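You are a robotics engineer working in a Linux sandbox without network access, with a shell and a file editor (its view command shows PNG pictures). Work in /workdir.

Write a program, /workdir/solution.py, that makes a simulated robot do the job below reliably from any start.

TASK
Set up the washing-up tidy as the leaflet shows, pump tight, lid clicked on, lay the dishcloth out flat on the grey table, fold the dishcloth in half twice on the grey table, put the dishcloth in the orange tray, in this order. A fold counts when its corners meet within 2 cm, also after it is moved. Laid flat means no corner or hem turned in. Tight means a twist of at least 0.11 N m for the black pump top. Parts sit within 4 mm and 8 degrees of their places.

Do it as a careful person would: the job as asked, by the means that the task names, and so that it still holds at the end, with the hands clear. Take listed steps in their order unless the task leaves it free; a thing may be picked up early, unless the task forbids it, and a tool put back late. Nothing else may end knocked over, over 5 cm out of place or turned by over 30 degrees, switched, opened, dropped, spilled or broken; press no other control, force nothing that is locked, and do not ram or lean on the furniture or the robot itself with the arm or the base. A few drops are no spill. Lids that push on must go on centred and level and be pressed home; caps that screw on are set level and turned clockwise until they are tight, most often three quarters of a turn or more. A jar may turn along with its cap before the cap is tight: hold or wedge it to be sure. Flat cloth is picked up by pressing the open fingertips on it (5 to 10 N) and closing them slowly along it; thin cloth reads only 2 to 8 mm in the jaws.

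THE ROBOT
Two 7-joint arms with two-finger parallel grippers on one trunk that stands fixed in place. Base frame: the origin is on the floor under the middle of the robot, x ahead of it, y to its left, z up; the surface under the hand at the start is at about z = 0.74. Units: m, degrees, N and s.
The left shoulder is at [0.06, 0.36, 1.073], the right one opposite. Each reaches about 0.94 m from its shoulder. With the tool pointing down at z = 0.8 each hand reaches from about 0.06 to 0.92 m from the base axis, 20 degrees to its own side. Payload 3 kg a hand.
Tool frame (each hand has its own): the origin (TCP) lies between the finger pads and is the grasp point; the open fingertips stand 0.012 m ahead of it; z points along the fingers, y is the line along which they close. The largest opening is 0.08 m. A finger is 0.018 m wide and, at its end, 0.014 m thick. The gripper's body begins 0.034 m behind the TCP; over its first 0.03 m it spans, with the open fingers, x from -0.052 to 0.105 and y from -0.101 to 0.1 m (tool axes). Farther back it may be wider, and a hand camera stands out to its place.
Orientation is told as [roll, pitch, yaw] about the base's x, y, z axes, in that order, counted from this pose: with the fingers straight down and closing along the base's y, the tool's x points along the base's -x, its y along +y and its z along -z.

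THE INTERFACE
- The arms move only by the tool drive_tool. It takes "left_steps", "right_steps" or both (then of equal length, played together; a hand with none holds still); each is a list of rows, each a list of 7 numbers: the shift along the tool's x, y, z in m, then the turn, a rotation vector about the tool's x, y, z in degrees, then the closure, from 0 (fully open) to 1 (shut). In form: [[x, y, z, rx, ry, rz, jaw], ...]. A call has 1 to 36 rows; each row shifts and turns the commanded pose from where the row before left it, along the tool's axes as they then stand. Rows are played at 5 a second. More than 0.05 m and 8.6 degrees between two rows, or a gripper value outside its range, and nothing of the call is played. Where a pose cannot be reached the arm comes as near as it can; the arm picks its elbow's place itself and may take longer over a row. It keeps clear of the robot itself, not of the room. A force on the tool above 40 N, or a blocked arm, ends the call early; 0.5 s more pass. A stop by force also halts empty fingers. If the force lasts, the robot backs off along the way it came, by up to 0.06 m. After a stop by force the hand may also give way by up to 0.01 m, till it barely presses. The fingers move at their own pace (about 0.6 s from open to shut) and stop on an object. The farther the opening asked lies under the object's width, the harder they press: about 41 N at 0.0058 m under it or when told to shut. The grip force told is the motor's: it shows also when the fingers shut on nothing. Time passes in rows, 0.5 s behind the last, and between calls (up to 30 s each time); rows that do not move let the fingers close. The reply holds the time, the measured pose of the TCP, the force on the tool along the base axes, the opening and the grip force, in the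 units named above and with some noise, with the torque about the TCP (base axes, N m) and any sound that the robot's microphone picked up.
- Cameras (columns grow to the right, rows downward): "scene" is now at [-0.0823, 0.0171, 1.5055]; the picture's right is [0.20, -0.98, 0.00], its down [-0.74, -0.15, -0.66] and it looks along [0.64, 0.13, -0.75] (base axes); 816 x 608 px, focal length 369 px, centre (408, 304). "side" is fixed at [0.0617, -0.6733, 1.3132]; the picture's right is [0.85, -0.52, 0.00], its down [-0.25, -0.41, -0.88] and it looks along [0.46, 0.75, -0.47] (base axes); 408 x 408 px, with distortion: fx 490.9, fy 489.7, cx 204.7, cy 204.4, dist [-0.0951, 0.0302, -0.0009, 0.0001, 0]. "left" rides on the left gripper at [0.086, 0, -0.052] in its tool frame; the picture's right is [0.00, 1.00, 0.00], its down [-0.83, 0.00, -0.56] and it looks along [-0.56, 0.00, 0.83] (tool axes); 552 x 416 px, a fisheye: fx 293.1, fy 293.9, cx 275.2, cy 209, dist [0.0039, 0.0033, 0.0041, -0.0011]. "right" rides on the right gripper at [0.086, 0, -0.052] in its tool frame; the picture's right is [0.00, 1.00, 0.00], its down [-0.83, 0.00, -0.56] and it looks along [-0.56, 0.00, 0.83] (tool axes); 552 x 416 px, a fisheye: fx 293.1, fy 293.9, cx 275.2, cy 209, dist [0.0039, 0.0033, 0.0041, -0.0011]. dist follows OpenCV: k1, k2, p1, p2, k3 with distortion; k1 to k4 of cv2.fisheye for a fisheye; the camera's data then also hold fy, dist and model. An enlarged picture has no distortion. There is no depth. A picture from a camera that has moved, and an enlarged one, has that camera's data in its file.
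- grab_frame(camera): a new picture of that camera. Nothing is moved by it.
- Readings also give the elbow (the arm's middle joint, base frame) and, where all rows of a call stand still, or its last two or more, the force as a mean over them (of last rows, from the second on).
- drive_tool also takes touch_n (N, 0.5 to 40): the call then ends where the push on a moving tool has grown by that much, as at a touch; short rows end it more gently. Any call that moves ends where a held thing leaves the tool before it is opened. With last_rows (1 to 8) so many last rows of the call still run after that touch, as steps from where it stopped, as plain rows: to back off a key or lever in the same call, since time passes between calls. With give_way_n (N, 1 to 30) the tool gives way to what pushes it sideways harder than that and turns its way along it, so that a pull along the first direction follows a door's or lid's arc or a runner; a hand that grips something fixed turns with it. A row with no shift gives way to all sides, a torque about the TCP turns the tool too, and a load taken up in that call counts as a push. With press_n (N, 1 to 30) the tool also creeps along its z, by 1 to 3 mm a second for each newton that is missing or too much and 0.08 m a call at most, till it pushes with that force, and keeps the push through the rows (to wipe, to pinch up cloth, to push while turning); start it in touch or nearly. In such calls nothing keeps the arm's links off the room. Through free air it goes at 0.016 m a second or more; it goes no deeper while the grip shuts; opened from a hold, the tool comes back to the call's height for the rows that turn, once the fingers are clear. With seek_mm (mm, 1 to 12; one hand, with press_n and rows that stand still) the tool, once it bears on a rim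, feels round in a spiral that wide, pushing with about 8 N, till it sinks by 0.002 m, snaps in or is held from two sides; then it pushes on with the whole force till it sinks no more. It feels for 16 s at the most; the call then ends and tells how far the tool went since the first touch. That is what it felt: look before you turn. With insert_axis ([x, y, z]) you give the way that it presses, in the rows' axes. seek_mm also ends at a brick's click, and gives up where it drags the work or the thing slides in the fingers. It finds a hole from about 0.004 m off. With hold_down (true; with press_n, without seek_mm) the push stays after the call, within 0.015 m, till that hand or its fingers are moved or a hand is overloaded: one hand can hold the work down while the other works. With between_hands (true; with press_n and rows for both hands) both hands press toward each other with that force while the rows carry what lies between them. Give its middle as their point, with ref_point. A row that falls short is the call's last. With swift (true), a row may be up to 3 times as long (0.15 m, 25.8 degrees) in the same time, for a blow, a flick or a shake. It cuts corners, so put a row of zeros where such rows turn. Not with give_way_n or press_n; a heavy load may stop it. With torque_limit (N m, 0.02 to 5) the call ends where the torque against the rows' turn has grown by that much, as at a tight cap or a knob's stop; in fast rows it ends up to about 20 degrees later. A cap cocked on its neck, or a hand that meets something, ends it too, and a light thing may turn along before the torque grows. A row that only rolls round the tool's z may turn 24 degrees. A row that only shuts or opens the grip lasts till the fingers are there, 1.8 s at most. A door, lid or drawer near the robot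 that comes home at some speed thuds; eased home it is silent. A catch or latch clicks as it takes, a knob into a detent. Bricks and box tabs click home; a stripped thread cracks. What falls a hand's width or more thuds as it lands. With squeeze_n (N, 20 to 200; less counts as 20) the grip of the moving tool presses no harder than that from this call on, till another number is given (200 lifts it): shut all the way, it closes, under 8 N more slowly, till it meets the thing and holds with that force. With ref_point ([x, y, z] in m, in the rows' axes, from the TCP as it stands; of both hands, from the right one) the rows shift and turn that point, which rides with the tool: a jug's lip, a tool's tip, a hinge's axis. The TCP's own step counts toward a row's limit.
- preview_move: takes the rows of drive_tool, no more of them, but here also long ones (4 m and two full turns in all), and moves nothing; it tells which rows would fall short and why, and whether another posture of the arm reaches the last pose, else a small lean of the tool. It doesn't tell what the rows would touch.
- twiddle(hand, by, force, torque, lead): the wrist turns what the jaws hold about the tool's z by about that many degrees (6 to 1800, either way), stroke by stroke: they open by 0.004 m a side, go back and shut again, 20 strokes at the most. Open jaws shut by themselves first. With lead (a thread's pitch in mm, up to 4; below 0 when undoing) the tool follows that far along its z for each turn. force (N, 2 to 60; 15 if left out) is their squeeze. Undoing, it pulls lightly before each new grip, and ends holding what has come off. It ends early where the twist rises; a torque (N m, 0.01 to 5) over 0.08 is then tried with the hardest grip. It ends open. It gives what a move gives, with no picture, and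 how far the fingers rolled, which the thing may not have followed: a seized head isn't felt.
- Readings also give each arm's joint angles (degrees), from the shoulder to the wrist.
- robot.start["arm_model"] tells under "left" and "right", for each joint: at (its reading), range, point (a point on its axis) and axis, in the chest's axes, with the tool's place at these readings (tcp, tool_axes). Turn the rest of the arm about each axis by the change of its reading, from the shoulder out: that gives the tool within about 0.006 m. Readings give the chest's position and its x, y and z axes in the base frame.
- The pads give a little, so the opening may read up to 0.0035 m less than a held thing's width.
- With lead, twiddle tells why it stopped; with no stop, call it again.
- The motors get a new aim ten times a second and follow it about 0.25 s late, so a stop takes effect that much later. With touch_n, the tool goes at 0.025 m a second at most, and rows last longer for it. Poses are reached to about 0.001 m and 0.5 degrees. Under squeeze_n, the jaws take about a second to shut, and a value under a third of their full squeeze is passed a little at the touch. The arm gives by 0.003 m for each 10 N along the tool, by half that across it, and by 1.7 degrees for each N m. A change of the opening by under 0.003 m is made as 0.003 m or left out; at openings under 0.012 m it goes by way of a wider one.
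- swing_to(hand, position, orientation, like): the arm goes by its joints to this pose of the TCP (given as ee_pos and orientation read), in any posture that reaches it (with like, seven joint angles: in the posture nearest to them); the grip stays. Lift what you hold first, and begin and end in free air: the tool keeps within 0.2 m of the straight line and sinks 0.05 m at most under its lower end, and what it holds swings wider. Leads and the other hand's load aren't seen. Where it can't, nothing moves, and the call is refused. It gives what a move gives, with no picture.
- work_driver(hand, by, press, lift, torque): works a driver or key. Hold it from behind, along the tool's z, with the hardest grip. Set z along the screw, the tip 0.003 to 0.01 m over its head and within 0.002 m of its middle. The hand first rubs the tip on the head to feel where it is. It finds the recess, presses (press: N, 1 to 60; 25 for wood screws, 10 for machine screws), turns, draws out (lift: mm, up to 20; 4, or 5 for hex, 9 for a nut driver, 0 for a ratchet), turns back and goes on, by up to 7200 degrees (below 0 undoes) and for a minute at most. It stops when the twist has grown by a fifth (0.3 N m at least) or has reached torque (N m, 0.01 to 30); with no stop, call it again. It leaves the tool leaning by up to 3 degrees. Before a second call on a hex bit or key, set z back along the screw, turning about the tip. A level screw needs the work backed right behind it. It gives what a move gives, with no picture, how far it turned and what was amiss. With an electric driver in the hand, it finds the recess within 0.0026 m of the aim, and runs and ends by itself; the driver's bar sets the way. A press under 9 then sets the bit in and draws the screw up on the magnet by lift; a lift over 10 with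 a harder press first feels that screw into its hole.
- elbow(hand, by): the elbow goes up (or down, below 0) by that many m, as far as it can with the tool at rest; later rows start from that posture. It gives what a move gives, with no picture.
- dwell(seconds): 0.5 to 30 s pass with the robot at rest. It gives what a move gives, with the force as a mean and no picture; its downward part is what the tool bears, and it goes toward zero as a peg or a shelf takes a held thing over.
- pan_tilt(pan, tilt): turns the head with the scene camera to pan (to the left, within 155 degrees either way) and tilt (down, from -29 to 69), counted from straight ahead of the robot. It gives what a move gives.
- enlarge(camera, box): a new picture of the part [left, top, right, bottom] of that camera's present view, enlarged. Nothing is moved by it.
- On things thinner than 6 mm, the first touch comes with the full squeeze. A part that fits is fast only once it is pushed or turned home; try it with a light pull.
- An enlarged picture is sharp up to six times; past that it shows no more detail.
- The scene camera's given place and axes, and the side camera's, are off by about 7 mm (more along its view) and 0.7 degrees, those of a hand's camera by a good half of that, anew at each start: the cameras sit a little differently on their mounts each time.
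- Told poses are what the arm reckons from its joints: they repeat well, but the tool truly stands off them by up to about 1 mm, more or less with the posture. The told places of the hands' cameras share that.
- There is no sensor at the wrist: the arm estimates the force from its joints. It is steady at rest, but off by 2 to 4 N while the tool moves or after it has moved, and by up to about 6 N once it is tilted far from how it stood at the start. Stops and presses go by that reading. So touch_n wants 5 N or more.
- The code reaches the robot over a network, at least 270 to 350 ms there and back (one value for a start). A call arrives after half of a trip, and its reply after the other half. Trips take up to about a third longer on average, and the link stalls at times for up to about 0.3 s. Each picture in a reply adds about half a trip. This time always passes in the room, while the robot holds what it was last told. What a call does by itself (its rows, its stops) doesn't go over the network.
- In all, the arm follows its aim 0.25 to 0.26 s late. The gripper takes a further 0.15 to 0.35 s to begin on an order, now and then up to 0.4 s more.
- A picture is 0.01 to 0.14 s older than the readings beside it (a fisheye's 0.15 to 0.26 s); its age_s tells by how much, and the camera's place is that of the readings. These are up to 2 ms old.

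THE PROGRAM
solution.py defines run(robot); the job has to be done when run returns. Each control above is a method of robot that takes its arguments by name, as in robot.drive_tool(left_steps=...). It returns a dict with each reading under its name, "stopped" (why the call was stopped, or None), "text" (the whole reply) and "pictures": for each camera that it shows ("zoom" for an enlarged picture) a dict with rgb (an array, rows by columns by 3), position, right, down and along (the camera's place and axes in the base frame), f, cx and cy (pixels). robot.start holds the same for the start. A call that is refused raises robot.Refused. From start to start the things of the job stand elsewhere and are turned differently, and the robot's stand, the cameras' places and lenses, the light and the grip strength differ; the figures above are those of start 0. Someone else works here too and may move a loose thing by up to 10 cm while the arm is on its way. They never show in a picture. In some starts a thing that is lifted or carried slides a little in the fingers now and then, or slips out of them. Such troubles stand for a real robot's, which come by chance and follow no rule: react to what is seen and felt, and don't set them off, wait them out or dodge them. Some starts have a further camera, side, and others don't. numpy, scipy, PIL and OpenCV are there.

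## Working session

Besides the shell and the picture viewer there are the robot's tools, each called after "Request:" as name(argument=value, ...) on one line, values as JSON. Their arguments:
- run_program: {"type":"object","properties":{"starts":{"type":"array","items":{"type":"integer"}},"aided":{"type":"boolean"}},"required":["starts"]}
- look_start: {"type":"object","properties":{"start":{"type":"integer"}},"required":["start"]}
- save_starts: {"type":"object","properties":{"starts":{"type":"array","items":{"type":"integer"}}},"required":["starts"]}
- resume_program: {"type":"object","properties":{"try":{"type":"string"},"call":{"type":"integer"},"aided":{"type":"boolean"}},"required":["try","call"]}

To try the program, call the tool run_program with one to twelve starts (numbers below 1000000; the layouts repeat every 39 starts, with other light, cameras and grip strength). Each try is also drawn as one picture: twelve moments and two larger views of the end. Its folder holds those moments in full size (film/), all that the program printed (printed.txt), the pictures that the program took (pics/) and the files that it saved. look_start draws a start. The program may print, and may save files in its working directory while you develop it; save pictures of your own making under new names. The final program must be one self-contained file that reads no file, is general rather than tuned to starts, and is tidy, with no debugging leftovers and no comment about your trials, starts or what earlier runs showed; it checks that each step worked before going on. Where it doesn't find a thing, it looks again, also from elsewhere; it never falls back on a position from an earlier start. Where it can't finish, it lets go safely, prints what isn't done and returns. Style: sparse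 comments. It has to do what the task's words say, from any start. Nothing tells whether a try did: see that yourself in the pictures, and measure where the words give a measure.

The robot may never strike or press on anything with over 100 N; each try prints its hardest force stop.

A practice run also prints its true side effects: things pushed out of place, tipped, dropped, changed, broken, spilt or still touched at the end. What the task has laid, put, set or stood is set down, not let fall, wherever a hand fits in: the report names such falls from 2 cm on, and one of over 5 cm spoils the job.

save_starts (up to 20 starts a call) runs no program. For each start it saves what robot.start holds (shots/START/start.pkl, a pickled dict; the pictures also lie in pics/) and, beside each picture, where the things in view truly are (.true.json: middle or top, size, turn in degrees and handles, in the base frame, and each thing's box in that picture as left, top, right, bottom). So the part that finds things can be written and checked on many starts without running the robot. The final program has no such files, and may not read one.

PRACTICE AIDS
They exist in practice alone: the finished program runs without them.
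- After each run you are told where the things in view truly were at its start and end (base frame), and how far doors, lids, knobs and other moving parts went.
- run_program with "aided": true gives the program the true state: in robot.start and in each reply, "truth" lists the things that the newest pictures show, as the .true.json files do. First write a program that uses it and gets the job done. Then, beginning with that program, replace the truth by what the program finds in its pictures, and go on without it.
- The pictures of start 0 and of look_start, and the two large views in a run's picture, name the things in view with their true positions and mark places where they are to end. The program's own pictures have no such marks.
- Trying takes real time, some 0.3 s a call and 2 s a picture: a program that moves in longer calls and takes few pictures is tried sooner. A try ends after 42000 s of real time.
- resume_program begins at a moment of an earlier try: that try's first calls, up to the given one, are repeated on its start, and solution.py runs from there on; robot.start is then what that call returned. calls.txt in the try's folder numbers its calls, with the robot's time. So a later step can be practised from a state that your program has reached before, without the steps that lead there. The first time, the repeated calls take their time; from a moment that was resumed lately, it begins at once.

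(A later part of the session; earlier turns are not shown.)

View /workdir/dev/v/a.png

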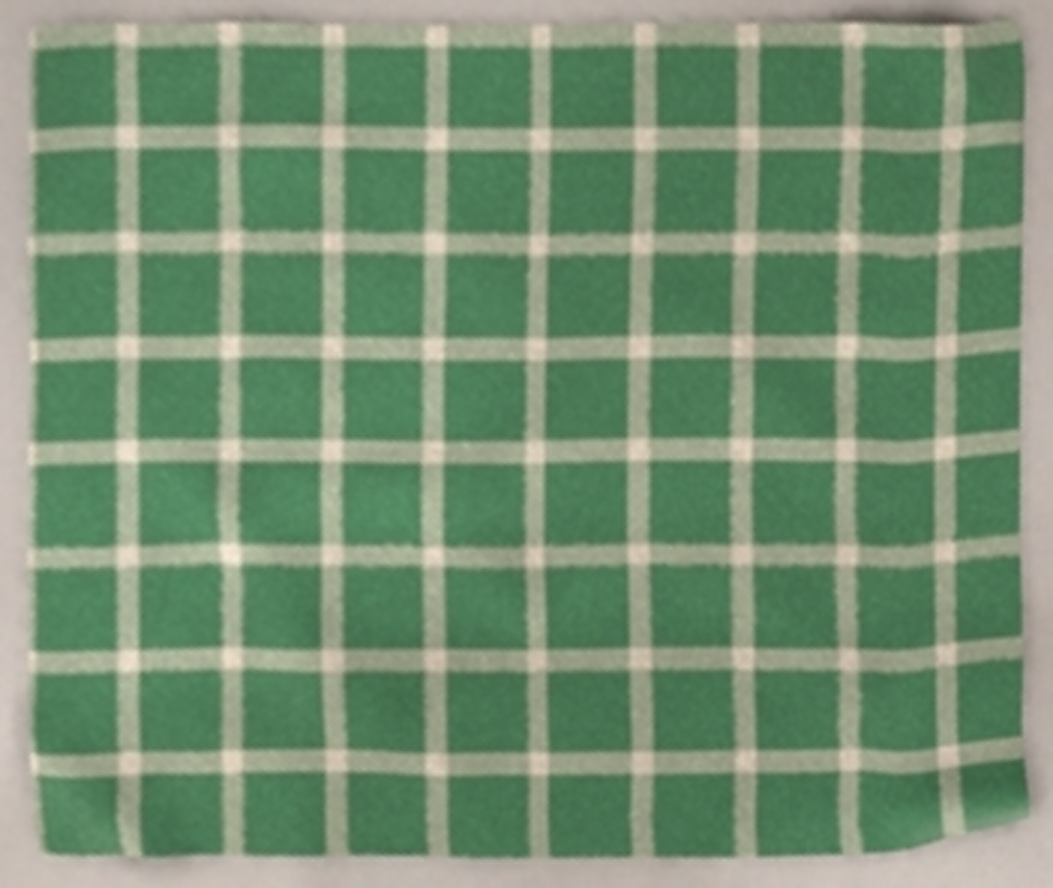

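```bash
cd /workdir; ls; ls dev src; wc -l src/* dev/*.py; cat src/a_core.py
```

```text
dev
pics
runs
shots
solution.py
src
start0
dev:
__pycache__
aided.py
asm0.py
build.py
cl0.py
cl1.py
cl2.py
data.py
devhead.py
exp1.py
fake.py
g1.py
kin0.py
lay.py
lay2.py
lg.sh
lib0.py
mod.py
pic.py
rec.py
sheet.py
t1.py
truth.py
tw.py
v

src:
a_core.py
b_room.py
c_view.py
   425 src/a_core.py
    63 src/b_room.py
    62 src/c_view.py
    65 dev/aided.py
   176 dev/asm0.py
    14 dev/build.py
   351 dev/cl0.py
   434 dev/cl1.py
   493 dev/cl2.py
    18 dev/data.py
    31 dev/devhead.py
    23 dev/exp1.py
    26 dev/fake.py
    17 dev/g1.py
    18 dev/kin0.py
    25 dev/lay.py
    23 dev/lay2.py
    93 dev/lib0.py
  1150 dev/mod.py
     6 dev/pic.py
     7 dev/rec.py
    17 dev/sheet.py
    37 dev/t1.py
     7 dev/truth.py
    17 dev/tw.py
  3598 total
"""Sets up the washing-up tidy, lays the dishcloth flat, folds it twice and puts it in the tray."""
from collections import namedtuple

import cv2
import numpy as np
from scipy import ndimage
from scipy.optimize import least_squares
from scipy.spatial.transform import Rotation

TABLE = 0.74
UP = np.array([0.0, 0.0, 1.0])
OPEN = 0.08
GIVE = 0.00045  # m per N that the arm yields downward


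class Trouble(Exception):
    """A step did not work out."""


# ---------------------------------------------------------------- geometry

def vec(*parts):
    return np.hstack(parts).astype(float)


def norm(v):
    return np.linalg.norm(v, axis=-1)


def unit(v):
    return v / np.maximum(norm(v), 1e-12)[..., None]


def wrap(angle, period=360.0):
    return (angle + period / 2) % period - period / 2


def heading(angle):
    a = np.radians(angle)
    return np.stack([np.cos(a), np.sin(a), np.zeros_like(a)], -1)


def bearing(v):
    return np.degrees(np.arctan2(v[..., 1], v[..., 0]))


def at_height(p, z):
    return vec(p[:2], z)


def spin(rotvec):
    return Rotation.from_rotvec(rotvec, degrees=True).as_matrix()


def spin_of(matrix):
    return Rotation.from_matrix(matrix).as_rotvec(degrees=True)


def tool_axes(yaw, pitch=0.0, roll=0.0):
    return Rotation.from_euler('xyz', [roll, pitch, yaw], degrees=True).as_matrix() * [-1, 1, -1]


def apply(matrix, v):
    return (matrix @ v[..., None])[..., 0]


def lattice(*ranges):
    return np.stack(np.meshgrid(*ranges, indexing='ij'), -1).reshape(-1, len(ranges))


def balls(points, radius=0.0):
    points = np.atleast_2d(points)
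    return np.c_[points, np.full(len(points), radius)]


# ---------------------------------------------------------------- obstacles

def box(centre, size, axes=np.eye(3)):
    def distance(points):
        d = np.abs((points - centre) @ axes) - np.asarray(size) / 2
        return norm(np.maximum(d, 0)) + np.minimum(d.max(-1), 0)
    return distance


def cylinder(foot, axis, radius, low, high):
    def distance(points):
        d = points - foot
        along = d @ axis
        across = np.sqrt(np.maximum((d * d).sum(-1) - along ** 2, 0)) - radius
        beyond = np.maximum(low - along, along - high)
        return np.hypot(np.maximum(across, 0), np.maximum(beyond, 0)) + np.minimum(np.maximum(across, beyond), 0)
    return distance


def half_space(point, normal):
    return lambda points: (points - point) @ normal


def cluster(spheres):
    def distance(points):
        squares = (points ** 2).sum(-1)[..., None] - 2 * points @ spheres[:, :3].T + (spheres[:, :3] ** 2).sum(-1)
        return (np.sqrt(np.maximum(squares, 0)) - spheres[:, 3]).min(-1)
    return distance


def clearance(solids, spheres):
    """Least distance of each set of spheres (..., n, 4) from the solids."""
    least = np.full(spheres.shape[:-2], 1.0)
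    for solid in solids:
        least = np.minimum(least, (solid(spheres[..., :3]) - spheres[..., 3]).min(-1))
    return least


def separation(first, second):
    """Least distance between two sets of spheres (..., n, 4)."""
    a, b = first[..., :3], second[..., :3]
    squares = (a ** 2).sum(-1)[..., :, None] - 2 * a @ np.swapaxes(b, -1, -2) + (b ** 2).sum(-1)[..., None, :]
    return (np.sqrt(np.maximum(squares, 0)) - first[..., :, None, 3] - second[..., None, :, 3]).min((-1, -2))


def carried(spheres, pos, axes):
    centres = spheres[:, :3] @ np.swapaxes(axes, -1, -2) + pos[..., None, :]
    return np.concatenate([centres, np.broadcast_to(spheres[:, 3:], centres.shape[:-1] + (1,))], -1)


def finger_spheres(gap):
    outline = [(0, 0.012), (0.014, 0.012), (0, -0.002), (0.016, -0.002), (0.021, -0.014), (0.027, -0.027)]
    return balls([(x, side * (gap / 2 + y), z) for side in (-1, 1) for x in (-0.009, 0, 0.009) for y, z in outline])


PALM = np.vstack([
    balls(lattice([-0.012, 0.012], np.linspace(-0.093, 0.093, 15), [-0.043]), 0.009),
    balls(lattice([0], np.linspace(-0.082, 0.082, 7), [-0.062, -0.09]), 0.022),
    balls(lattice([-0.043], [-0.008, 0.008], [-0.051, -0.073]), 0.01),
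    balls([(0.094, 0, -0.062)], 0.021),
    balls(np.linspace((0.03, 0, -0.09), (0.075, 0, -0.07), 5), 0.009),
    balls(lattice([0], [0], [-0.125, -0.155, -0.2]), 0.046),
    balls(lattice([0], [-0.075, 0.075], [-0.13]), 0.026)])
HULL = np.vstack([PALM[PALM[:, 3] > 0.02], balls(lattice([0], [-0.035, 0, 0.035], [-0.012]), 0.025), balls((-0.038, 0, -0.062), 0.019)])


# ---------------------------------------------------------------- kinematics

class Chain:
    """Kinematics of one arm, for many postures at once (angles in degrees)."""

    def __init__(self, model, chest, chest_axes, side):
        frame = np.array(chest_axes, float).T
        self.at = np.array(model['at'], float)
        self.low, self.high = np.array(model['range'], float).T
        self.points = np.array(model['point']) @ frame.T + chest
        self.axes = unit(np.array(model['axis']) @ frame.T)
        self.tcp = frame @ model['tcp'] + chest
        self.tool = Rotation.from_matrix(frame @ np.array(model['tool_axes']).T).as_matrix()
        shoulder, _, upper, elbow, wrist, _, last = self.points
        ahead = self.axes[4] * np.sign(self.axes[4] @ (wrist - elbow))
        inward = -side * self.axes[5]
        self.flesh = {
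            2: np.vstack([balls(np.linspace(shoulder, upper, 4)[1:], 0.075), balls(elbow + side * 0.05 * self.axes[3], 0.066)]),
            3: np.vstack([balls(elbow - side * 0.05 * self.axes[3], 0.066), balls(wrist - 0.37 * ahead, 0.07)]),
            4: np.vstack([balls([wrist - d * ahead for d in (0.3, 0.24)], 0.064),
                          balls([wrist - d * ahead + s * inward for d, s in ((0.18, 0.04), (0.12, 0.07), (0.06, 0.08), (0, 0.07))], 0.052)]),
            5: np.vstack([balls(wrist, 0.056), balls(last - 0.045 * self.tool[:, 2], 0.05)])}

    def links(self, q):
        turn, shift, frames = np.eye(3), np.zeros(3), []
        for i in range(7):
            a = np.radians(q[..., i] - self.at[i])[..., None, None]
            k = np.cross(np.eye(3), self.axes[i])
            step = np.eye(3) + np.sin(a) * k + (1 - np.cos(a)) * (k @ k)
            shift = shift + apply(turn, self.points[i] - step @ self.points[i])
            turn = turn @ step
            frames.append((turn, shift))
        return frames

    def pose(self, q):
        turn, shift = self.links(q)[-1]
        return turn @ self.tcp + shift, turn @ self.tool

    def spheres(self, q):
        frames = self.links(q)
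        return np.concatenate([carried(s, frames[i][1], frames[i][0]) for i, s in self.flesh.items()], -2)

    def approach(self, q, pos, axes, rounds, swivel=None):
        """Least joint motion toward the pose; with swivel, the elbow goes that far out of the arm's upright plane."""
        for _ in range(rounds):
            frames = self.links(q)
            points = np.stack([turn @ p + shift for (turn, shift), p in zip(frames, self.points)], -2)
            hinges = np.stack([turn @ a for (turn, _), a in zip(frames, self.axes)], -2)
            turn, shift = frames[-1]
            now = turn @ self.tcp + shift
            twist = 0.5 * np.cross(turn @ self.tool, axes, axis=-2).sum(-1)
            error = np.concatenate([pos - now, 0.3 * twist], -1)
            slope = np.concatenate([np.cross(hinges, now[..., None, :] - points), 0.3 * hinges], -1)
            if swivel is not None:
                across = unit(np.cross(UP, points[..., 4, :] - self.points[0]))
                out = ((points[..., 3, :] - self.points[0]) * across).sum(-1)
                lever = (np.cross(hinges, points[..., 3:4, :] - points) * across[..., None, :]).sum(-1) * (np.arange(7) < 3)
                error = np.concatenate([error, 0.3 * (swivel - out)[..., None]], -1)
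                slope = np.concatenate([slope, 0.3 * lever[..., None]], -1)
            damped = np.swapaxes(slope, -1, -2) @ slope + 2e-5 * np.eye(error.shape[-1])
            step = np.degrees(slope @ np.linalg.solve(damped, error[..., None]))[..., 0]
            q = q + step / np.maximum(np.abs(step).max(-1, keepdims=True) / 25, 1)
        return q

    def solve(self, pos, axes, swivel):
        wrist = pos - 0.207 * axes[..., 2] - self.points[0]
        q = np.zeros(pos.shape[:-1] + (7,)) + [0, 0, 0, 120, 0, 60, 0]
        q[..., 0] = bearing(wrist) * self.axes[0, 2]
        q[..., 1] = np.interp(norm(wrist[..., :2]), [0.3, 0.55, 0.8], [-35, 5, 65])
        q[..., 3] = np.interp(norm(wrist), [0.3, 0.55, 0.8], [165, 125, 45])
        for _ in range(2):
            turn, _ = self.links(q)[-1]
            now = turn @ self.tool
            rest = np.swapaxes(now, -1, -2) @ axes
            roll = np.degrees(np.arctan2(rest[..., 1, 0] - rest[..., 0, 1], rest[..., 0, 0] + rest[..., 1, 1]))
            q[..., 6] += roll * np.sign(self.axes[6] @ self.tool[:, 2])
            q = self.approach(q, pos, axes, 9, swivel)
        middle = (self.low + self.high) / 2
        return self.approach(middle + wrap(q - middle), pos, axes, 3)

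    def follow(self, q, positions, axes):
        """Postures along a path (first index), and for each step whether the arm gets there in comfort."""
        path = []
        for p, a in zip(positions, axes):
            q = self.approach(q, p, a, 3)
            path.append(q)
        path = np.array(path)
        p, a = self.pose(path)
        reached = (norm(p - positions) < 0.001) & (np.abs(a - axes).max((-1, -2)) < 0.01)
        return path, reached & (self.leeway(path) > 3) & (path[..., 3] > 30)

    def leeway(self, q):
        return np.minimum(q - self.low, self.high - q).min(-1)


# ---------------------------------------------------------------- the robot

Pose = namedtuple('Pose', 'pos axes')
Station = namedtuple('Station', 'cost pos axes above q room tag')


class Hand:
    def __init__(self, body, name, side):
        start = body.robot.start
        self.body, self.name, self.side = body, name, side
        self.chain = Chain(start['arm_model'][name], np.array(start['chest position']), start['chest axes'], side)
        self.load = np.zeros((0, 4))
        self.read(start)
        self.aim = Pose(self.pos, self.axes)
        self.jaw = 1.0 if start[name + '_grasp_force'] > 5 else float(np.clip(1 - self.gap / OPEN, 0, 1))

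    def read(self, reply):
        if self.name + '_ee_pos' in reply:
            self.pos, angles, self.force, self.torque, self.q = (
                np.array(reply[f'{self.name}_{key}'], float) for key in ('ee_pos', 'orientation', 'ft_force', 'ft_torque', 'joint angles'))
            self.axes = tool_axes(*angles[::-1])
            self.gap = reply[self.name + '_finger_gap']

    @property
    def other(self):
        return self.body.right if self.side > 0 else self.body.left

    def spheres(self, q, load=None):
        load = self.load if load is None else load
        own = np.vstack([PALM, finger_spheres(self.gap), load])
        return np.concatenate([self.chain.spheres(q), carried(own, *self.chain.pose(q))], -2)

    def hull(self, q):
        return np.concatenate([self.chain.spheres(q), carried(HULL, *self.chain.pose(q))], -2)

    def bulk(self):
        return cluster(self.hull(self.q))

    def stations(self, options, solids, gap, rise, margin=0.003, load=None, near=(), alone=False, keep=40):
        """Ranks tool poses (pos, axes, cost, tag) that can be reached straight down from `rise` above.

        The solids in `near` only have to clear the palm and the arm.
        """
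        pos, axes, cost = (np.array([o[i] for o in options], float) for i in range(3))
        fingers = finger_spheres(gap) if load is None else np.vstack([finger_spheres(gap), load])
        solids, near, mate = list(solids), list(near), [] if alone else [self.other.bulk()]
        room = clearance(solids + near, carried(PALM, pos, axes))
        for share in (0, 0.15, 0.4, 1):
            ok = room > margin
            lifted = pos[ok] + share * rise * UP
            room[ok] = np.minimum(room[ok], clearance(solids, carried(fingers, lifted, axes[ok])))
            if share:
                room[ok] = np.minimum(room[ok], clearance(solids + near, carried(PALM, lifted, axes[ok])))
        wrist = norm(pos - 0.207 * axes[..., 2] - self.chain.points[0])
        usable = np.flatnonzero((room > margin) & (wrist < 0.81))
        order = usable[np.argsort((cost + crowding(room))[usable])]
        found = []
        for first in range(0, len(order), keep):
            swivels = -self.side * np.array([0, 0.07, 0.15, -0.07])
            index = np.repeat(order[first:first + keep], len(swivels))
            swivel = np.tile(swivels, len(index) // len(swivels))
            heights = np.linspace(0, rise, 2 + int(rise / 0.03))[:, None, None] * UP
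            q = self.chain.solve(pos[index], axes[index], swivel)
            path, fine = self.chain.follow(q, pos[index] + heights, np.broadcast_to(axes[index], (len(heights),) + axes[index].shape))
            arm_room = clearance(solids + near + mate, self.chain.spheres(path)).min(0)
            hand_room = clearance(mate, carried(PALM, pos[index] + heights, axes[index])).min(0)
            strain = (np.maximum(15 - self.chain.leeway(path).min(0), 0) / 10 + np.maximum(12 - np.abs(path[..., 5]).min(0), 0) / 6
                      + np.maximum(45 - path[..., 3].min(0), 0) / 15 + np.abs(path[-1] - self.q).max(-1) / 300 + (q[:, 2] / 90) ** 2)
            total = cost[index] + crowding(room[index]) + crowding(np.minimum(arm_room, hand_room) / 2) + strain
            for k in np.flatnonzero(fine.all(0) & (arm_room > margin + 0.003) & (hand_room > 0.01)):
                i = index[k]
                found.append(Station(total[k], pos[i], axes[i], pos[i] + rise * UP, path[-1, k], room[i], options[i][3]))
            if len(found) > 5:
                break
        return sorted(found, key=lambda s: s.cost)

    def swing_room(self, start, end, solids, level):
        """Clearance of a move by the joints, or -1 if it strays or tips what is held."""
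        q = np.linspace(start, end, 3 + int(np.abs(end - start).max() / 4))
        pos, axes = self.chain.pose(q)
        line = np.linspace(pos[0], pos[-1], 20)
        stray = norm(pos[:, None] - line).min(1).max() > 0.17 or pos[:, 2].min() < min(pos[0, 2], pos[-1, 2]) - 0.04
        if stray or (level and (axes[:, 2] @ axes[0, 2]).min() < np.cos(np.radians(level))):
            return -1
        room = clearance(solids, self.spheres(q))
        needed = np.minimum(np.minimum(room[0] + 0.002 * np.arange(len(q)), room[-1] + 0.002 * np.arange(len(q))[::-1]) - 0.003, 0.025)
        return (room - needed).min()

    def route(self, goal, solids, level=None):
        solids = list(solids) + [self.other.bulk()]
        if self.swing_room(self.q, goal, solids, level) > 0:
            return [goal]
        (start_pos, start_axes), (end_pos, end_axes) = self.chain.pose(self.q), self.chain.pose(goal)
        random = np.random.default_rng(0)
        for attempt in range(60):
            count = 1 + attempt % 3
            shares = (np.arange(count) + random.uniform(0.2, 0.8, count) if attempt > 2 else np.arange(count) + 0.5) / count
            q = self.q + shares[:, None] * (goal - self.q)
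            pos = start_pos + shares[:, None] * (end_pos - start_pos)
            pos = pos + [0, -0.03 * self.side, 0.03] + random.uniform(-1, 1, (count, 3)) * min(0.004 * attempt, 0.12) + 0.002 * attempt * UP
            axes = self.chain.pose(q)[1]
            if level:
                lean = np.cross(apply(axes, start_axes[2]), UP)
                axes = spin(np.degrees(np.arcsin(np.clip(norm(lean), 0, 1)))[:, None] * unit(lean)) @ axes
            q = self.chain.approach(q, pos, axes, 8)
            stops = [self.q, *q, goal]
            if self.chain.leeway(q).min() > 3 and all(self.swing_room(a, b, solids, level) > 0 for a, b in zip(stops, stops[1:])):
                return stops[1:]
        return None

    def swing(self, stations, solids, level=None):
        """Goes above the first of the stations to which there is a free way."""
        for station in stations[:8]:
            route = self.route(station.q, solids, level)
            if route is None:
                continue
            try:
                for q in route:
                    pos, axes = (station.above, station.axes) if q is route[-1] else self.chain.pose(q)
                    angles = Rotation.from_matrix(axes * [-1, 1, -1]).as_euler('xyz', degrees=True)
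                    reply = self.body.call('swing_to', hand=self.name, position=pos.tolist(), orientation=angles.tolist(), like=q.tolist())
                    self.aim = Pose(self.pos, self.axes) if reply['stopped'] else Pose(pos, axes)
                    if reply['stopped']:
                        raise Trouble(f'the {self.name} arm was stopped: {reply["stopped"]}')
                return station
            except self.body.robot.Refused as e:
                log('   REFUSED', e)  #DEV
                continue
        raise Trouble(f'there is no free way for the {self.name} arm')

    def rows(self, poses):
        rows = []
        for pos, axes, jaw in poses:
            rows.append([*((pos - self.aim.pos) @ self.aim.axes).tolist(), *spin_of(self.aim.axes.T @ axes).tolist(), float(jaw)])
            self.aim, self.jaw = Pose(pos, axes), float(jaw)
        return rows

    def resync(self, stopped, pressed):
        """Rows count from the commanded pose, which stops and presses shift."""
        if stopped:
            self.aim = Pose(self.pos, self.axes)
        elif pressed:
            self.aim = Pose(self.pos - GIVE * self.force[2] * UP, self.aim.axes)
        elif norm(self.force) < 7 and (norm(self.aim.pos - self.pos) > 0.005 or norm(spin_of(self.aim.axes @ self.axes.T)) > 1.5):
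            self.aim = Pose(self.pos, self.axes)

    def path(self, pos=None, axes=None, step=0.03, turn=7.0, count=1, start=None):
        start = start or self.aim
        shift = np.zeros(3) if pos is None else pos - start[0]
        rotvec = np.zeros(3) if axes is None else spin_of(axes @ start[1].T)
        count = int(max(count, np.ceil(norm(shift) / step), np.ceil(norm(rotvec) / turn)))
        return [(start[0] + s * shift, spin(s * rotvec) @ start[1], self.jaw) for s in np.arange(1, count + 1) / count]

    def move(self, pos=None, axes=None, step=0.03, turn=7.0, count=1, **options):
        return self.body.play({self: self.path(pos, axes, step, turn, count)}, **options)

    def set_gap(self, gap, **options):
        self.jaw = float(np.clip(1 - gap / OPEN, 0, 1))
        return self.move(**options)

    def press(self, force, rows, **options):
        return self.move(count=rows, press_n=force, insert_axis=(-UP @ self.axes).tolist(), **options)


def crowding(room):
    return 3 * np.exp(-np.maximum(room, 0) / 0.007)


class Body:
    def __init__(self, robot):
        self.robot = robot
        self.left, self.right = Hand(self, 'left', 1), Hand(self, 'right', -1)

    def call(self, control, **arguments):
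        reply = getattr(self.robot, control)(**arguments)
        self.left.read(reply)
        self.right.read(reply)
        trace(self, control, arguments, reply)  #DEV
        return reply

    def play(self, paths, **options):
        rows = {hand.name + '_steps': hand.rows(poses) for hand, poses in paths.items()}
        for first in range(0, len(next(iter(rows.values()))), 36):
            reply = self.call('drive_tool', **{key: r[first:first + 36] for key, r in rows.items()}, **options)
            if reply['stopped']:
                break
        for hand in paths:
            hand.resync(reply['stopped'], 'press_n' in options)
        return reply
```

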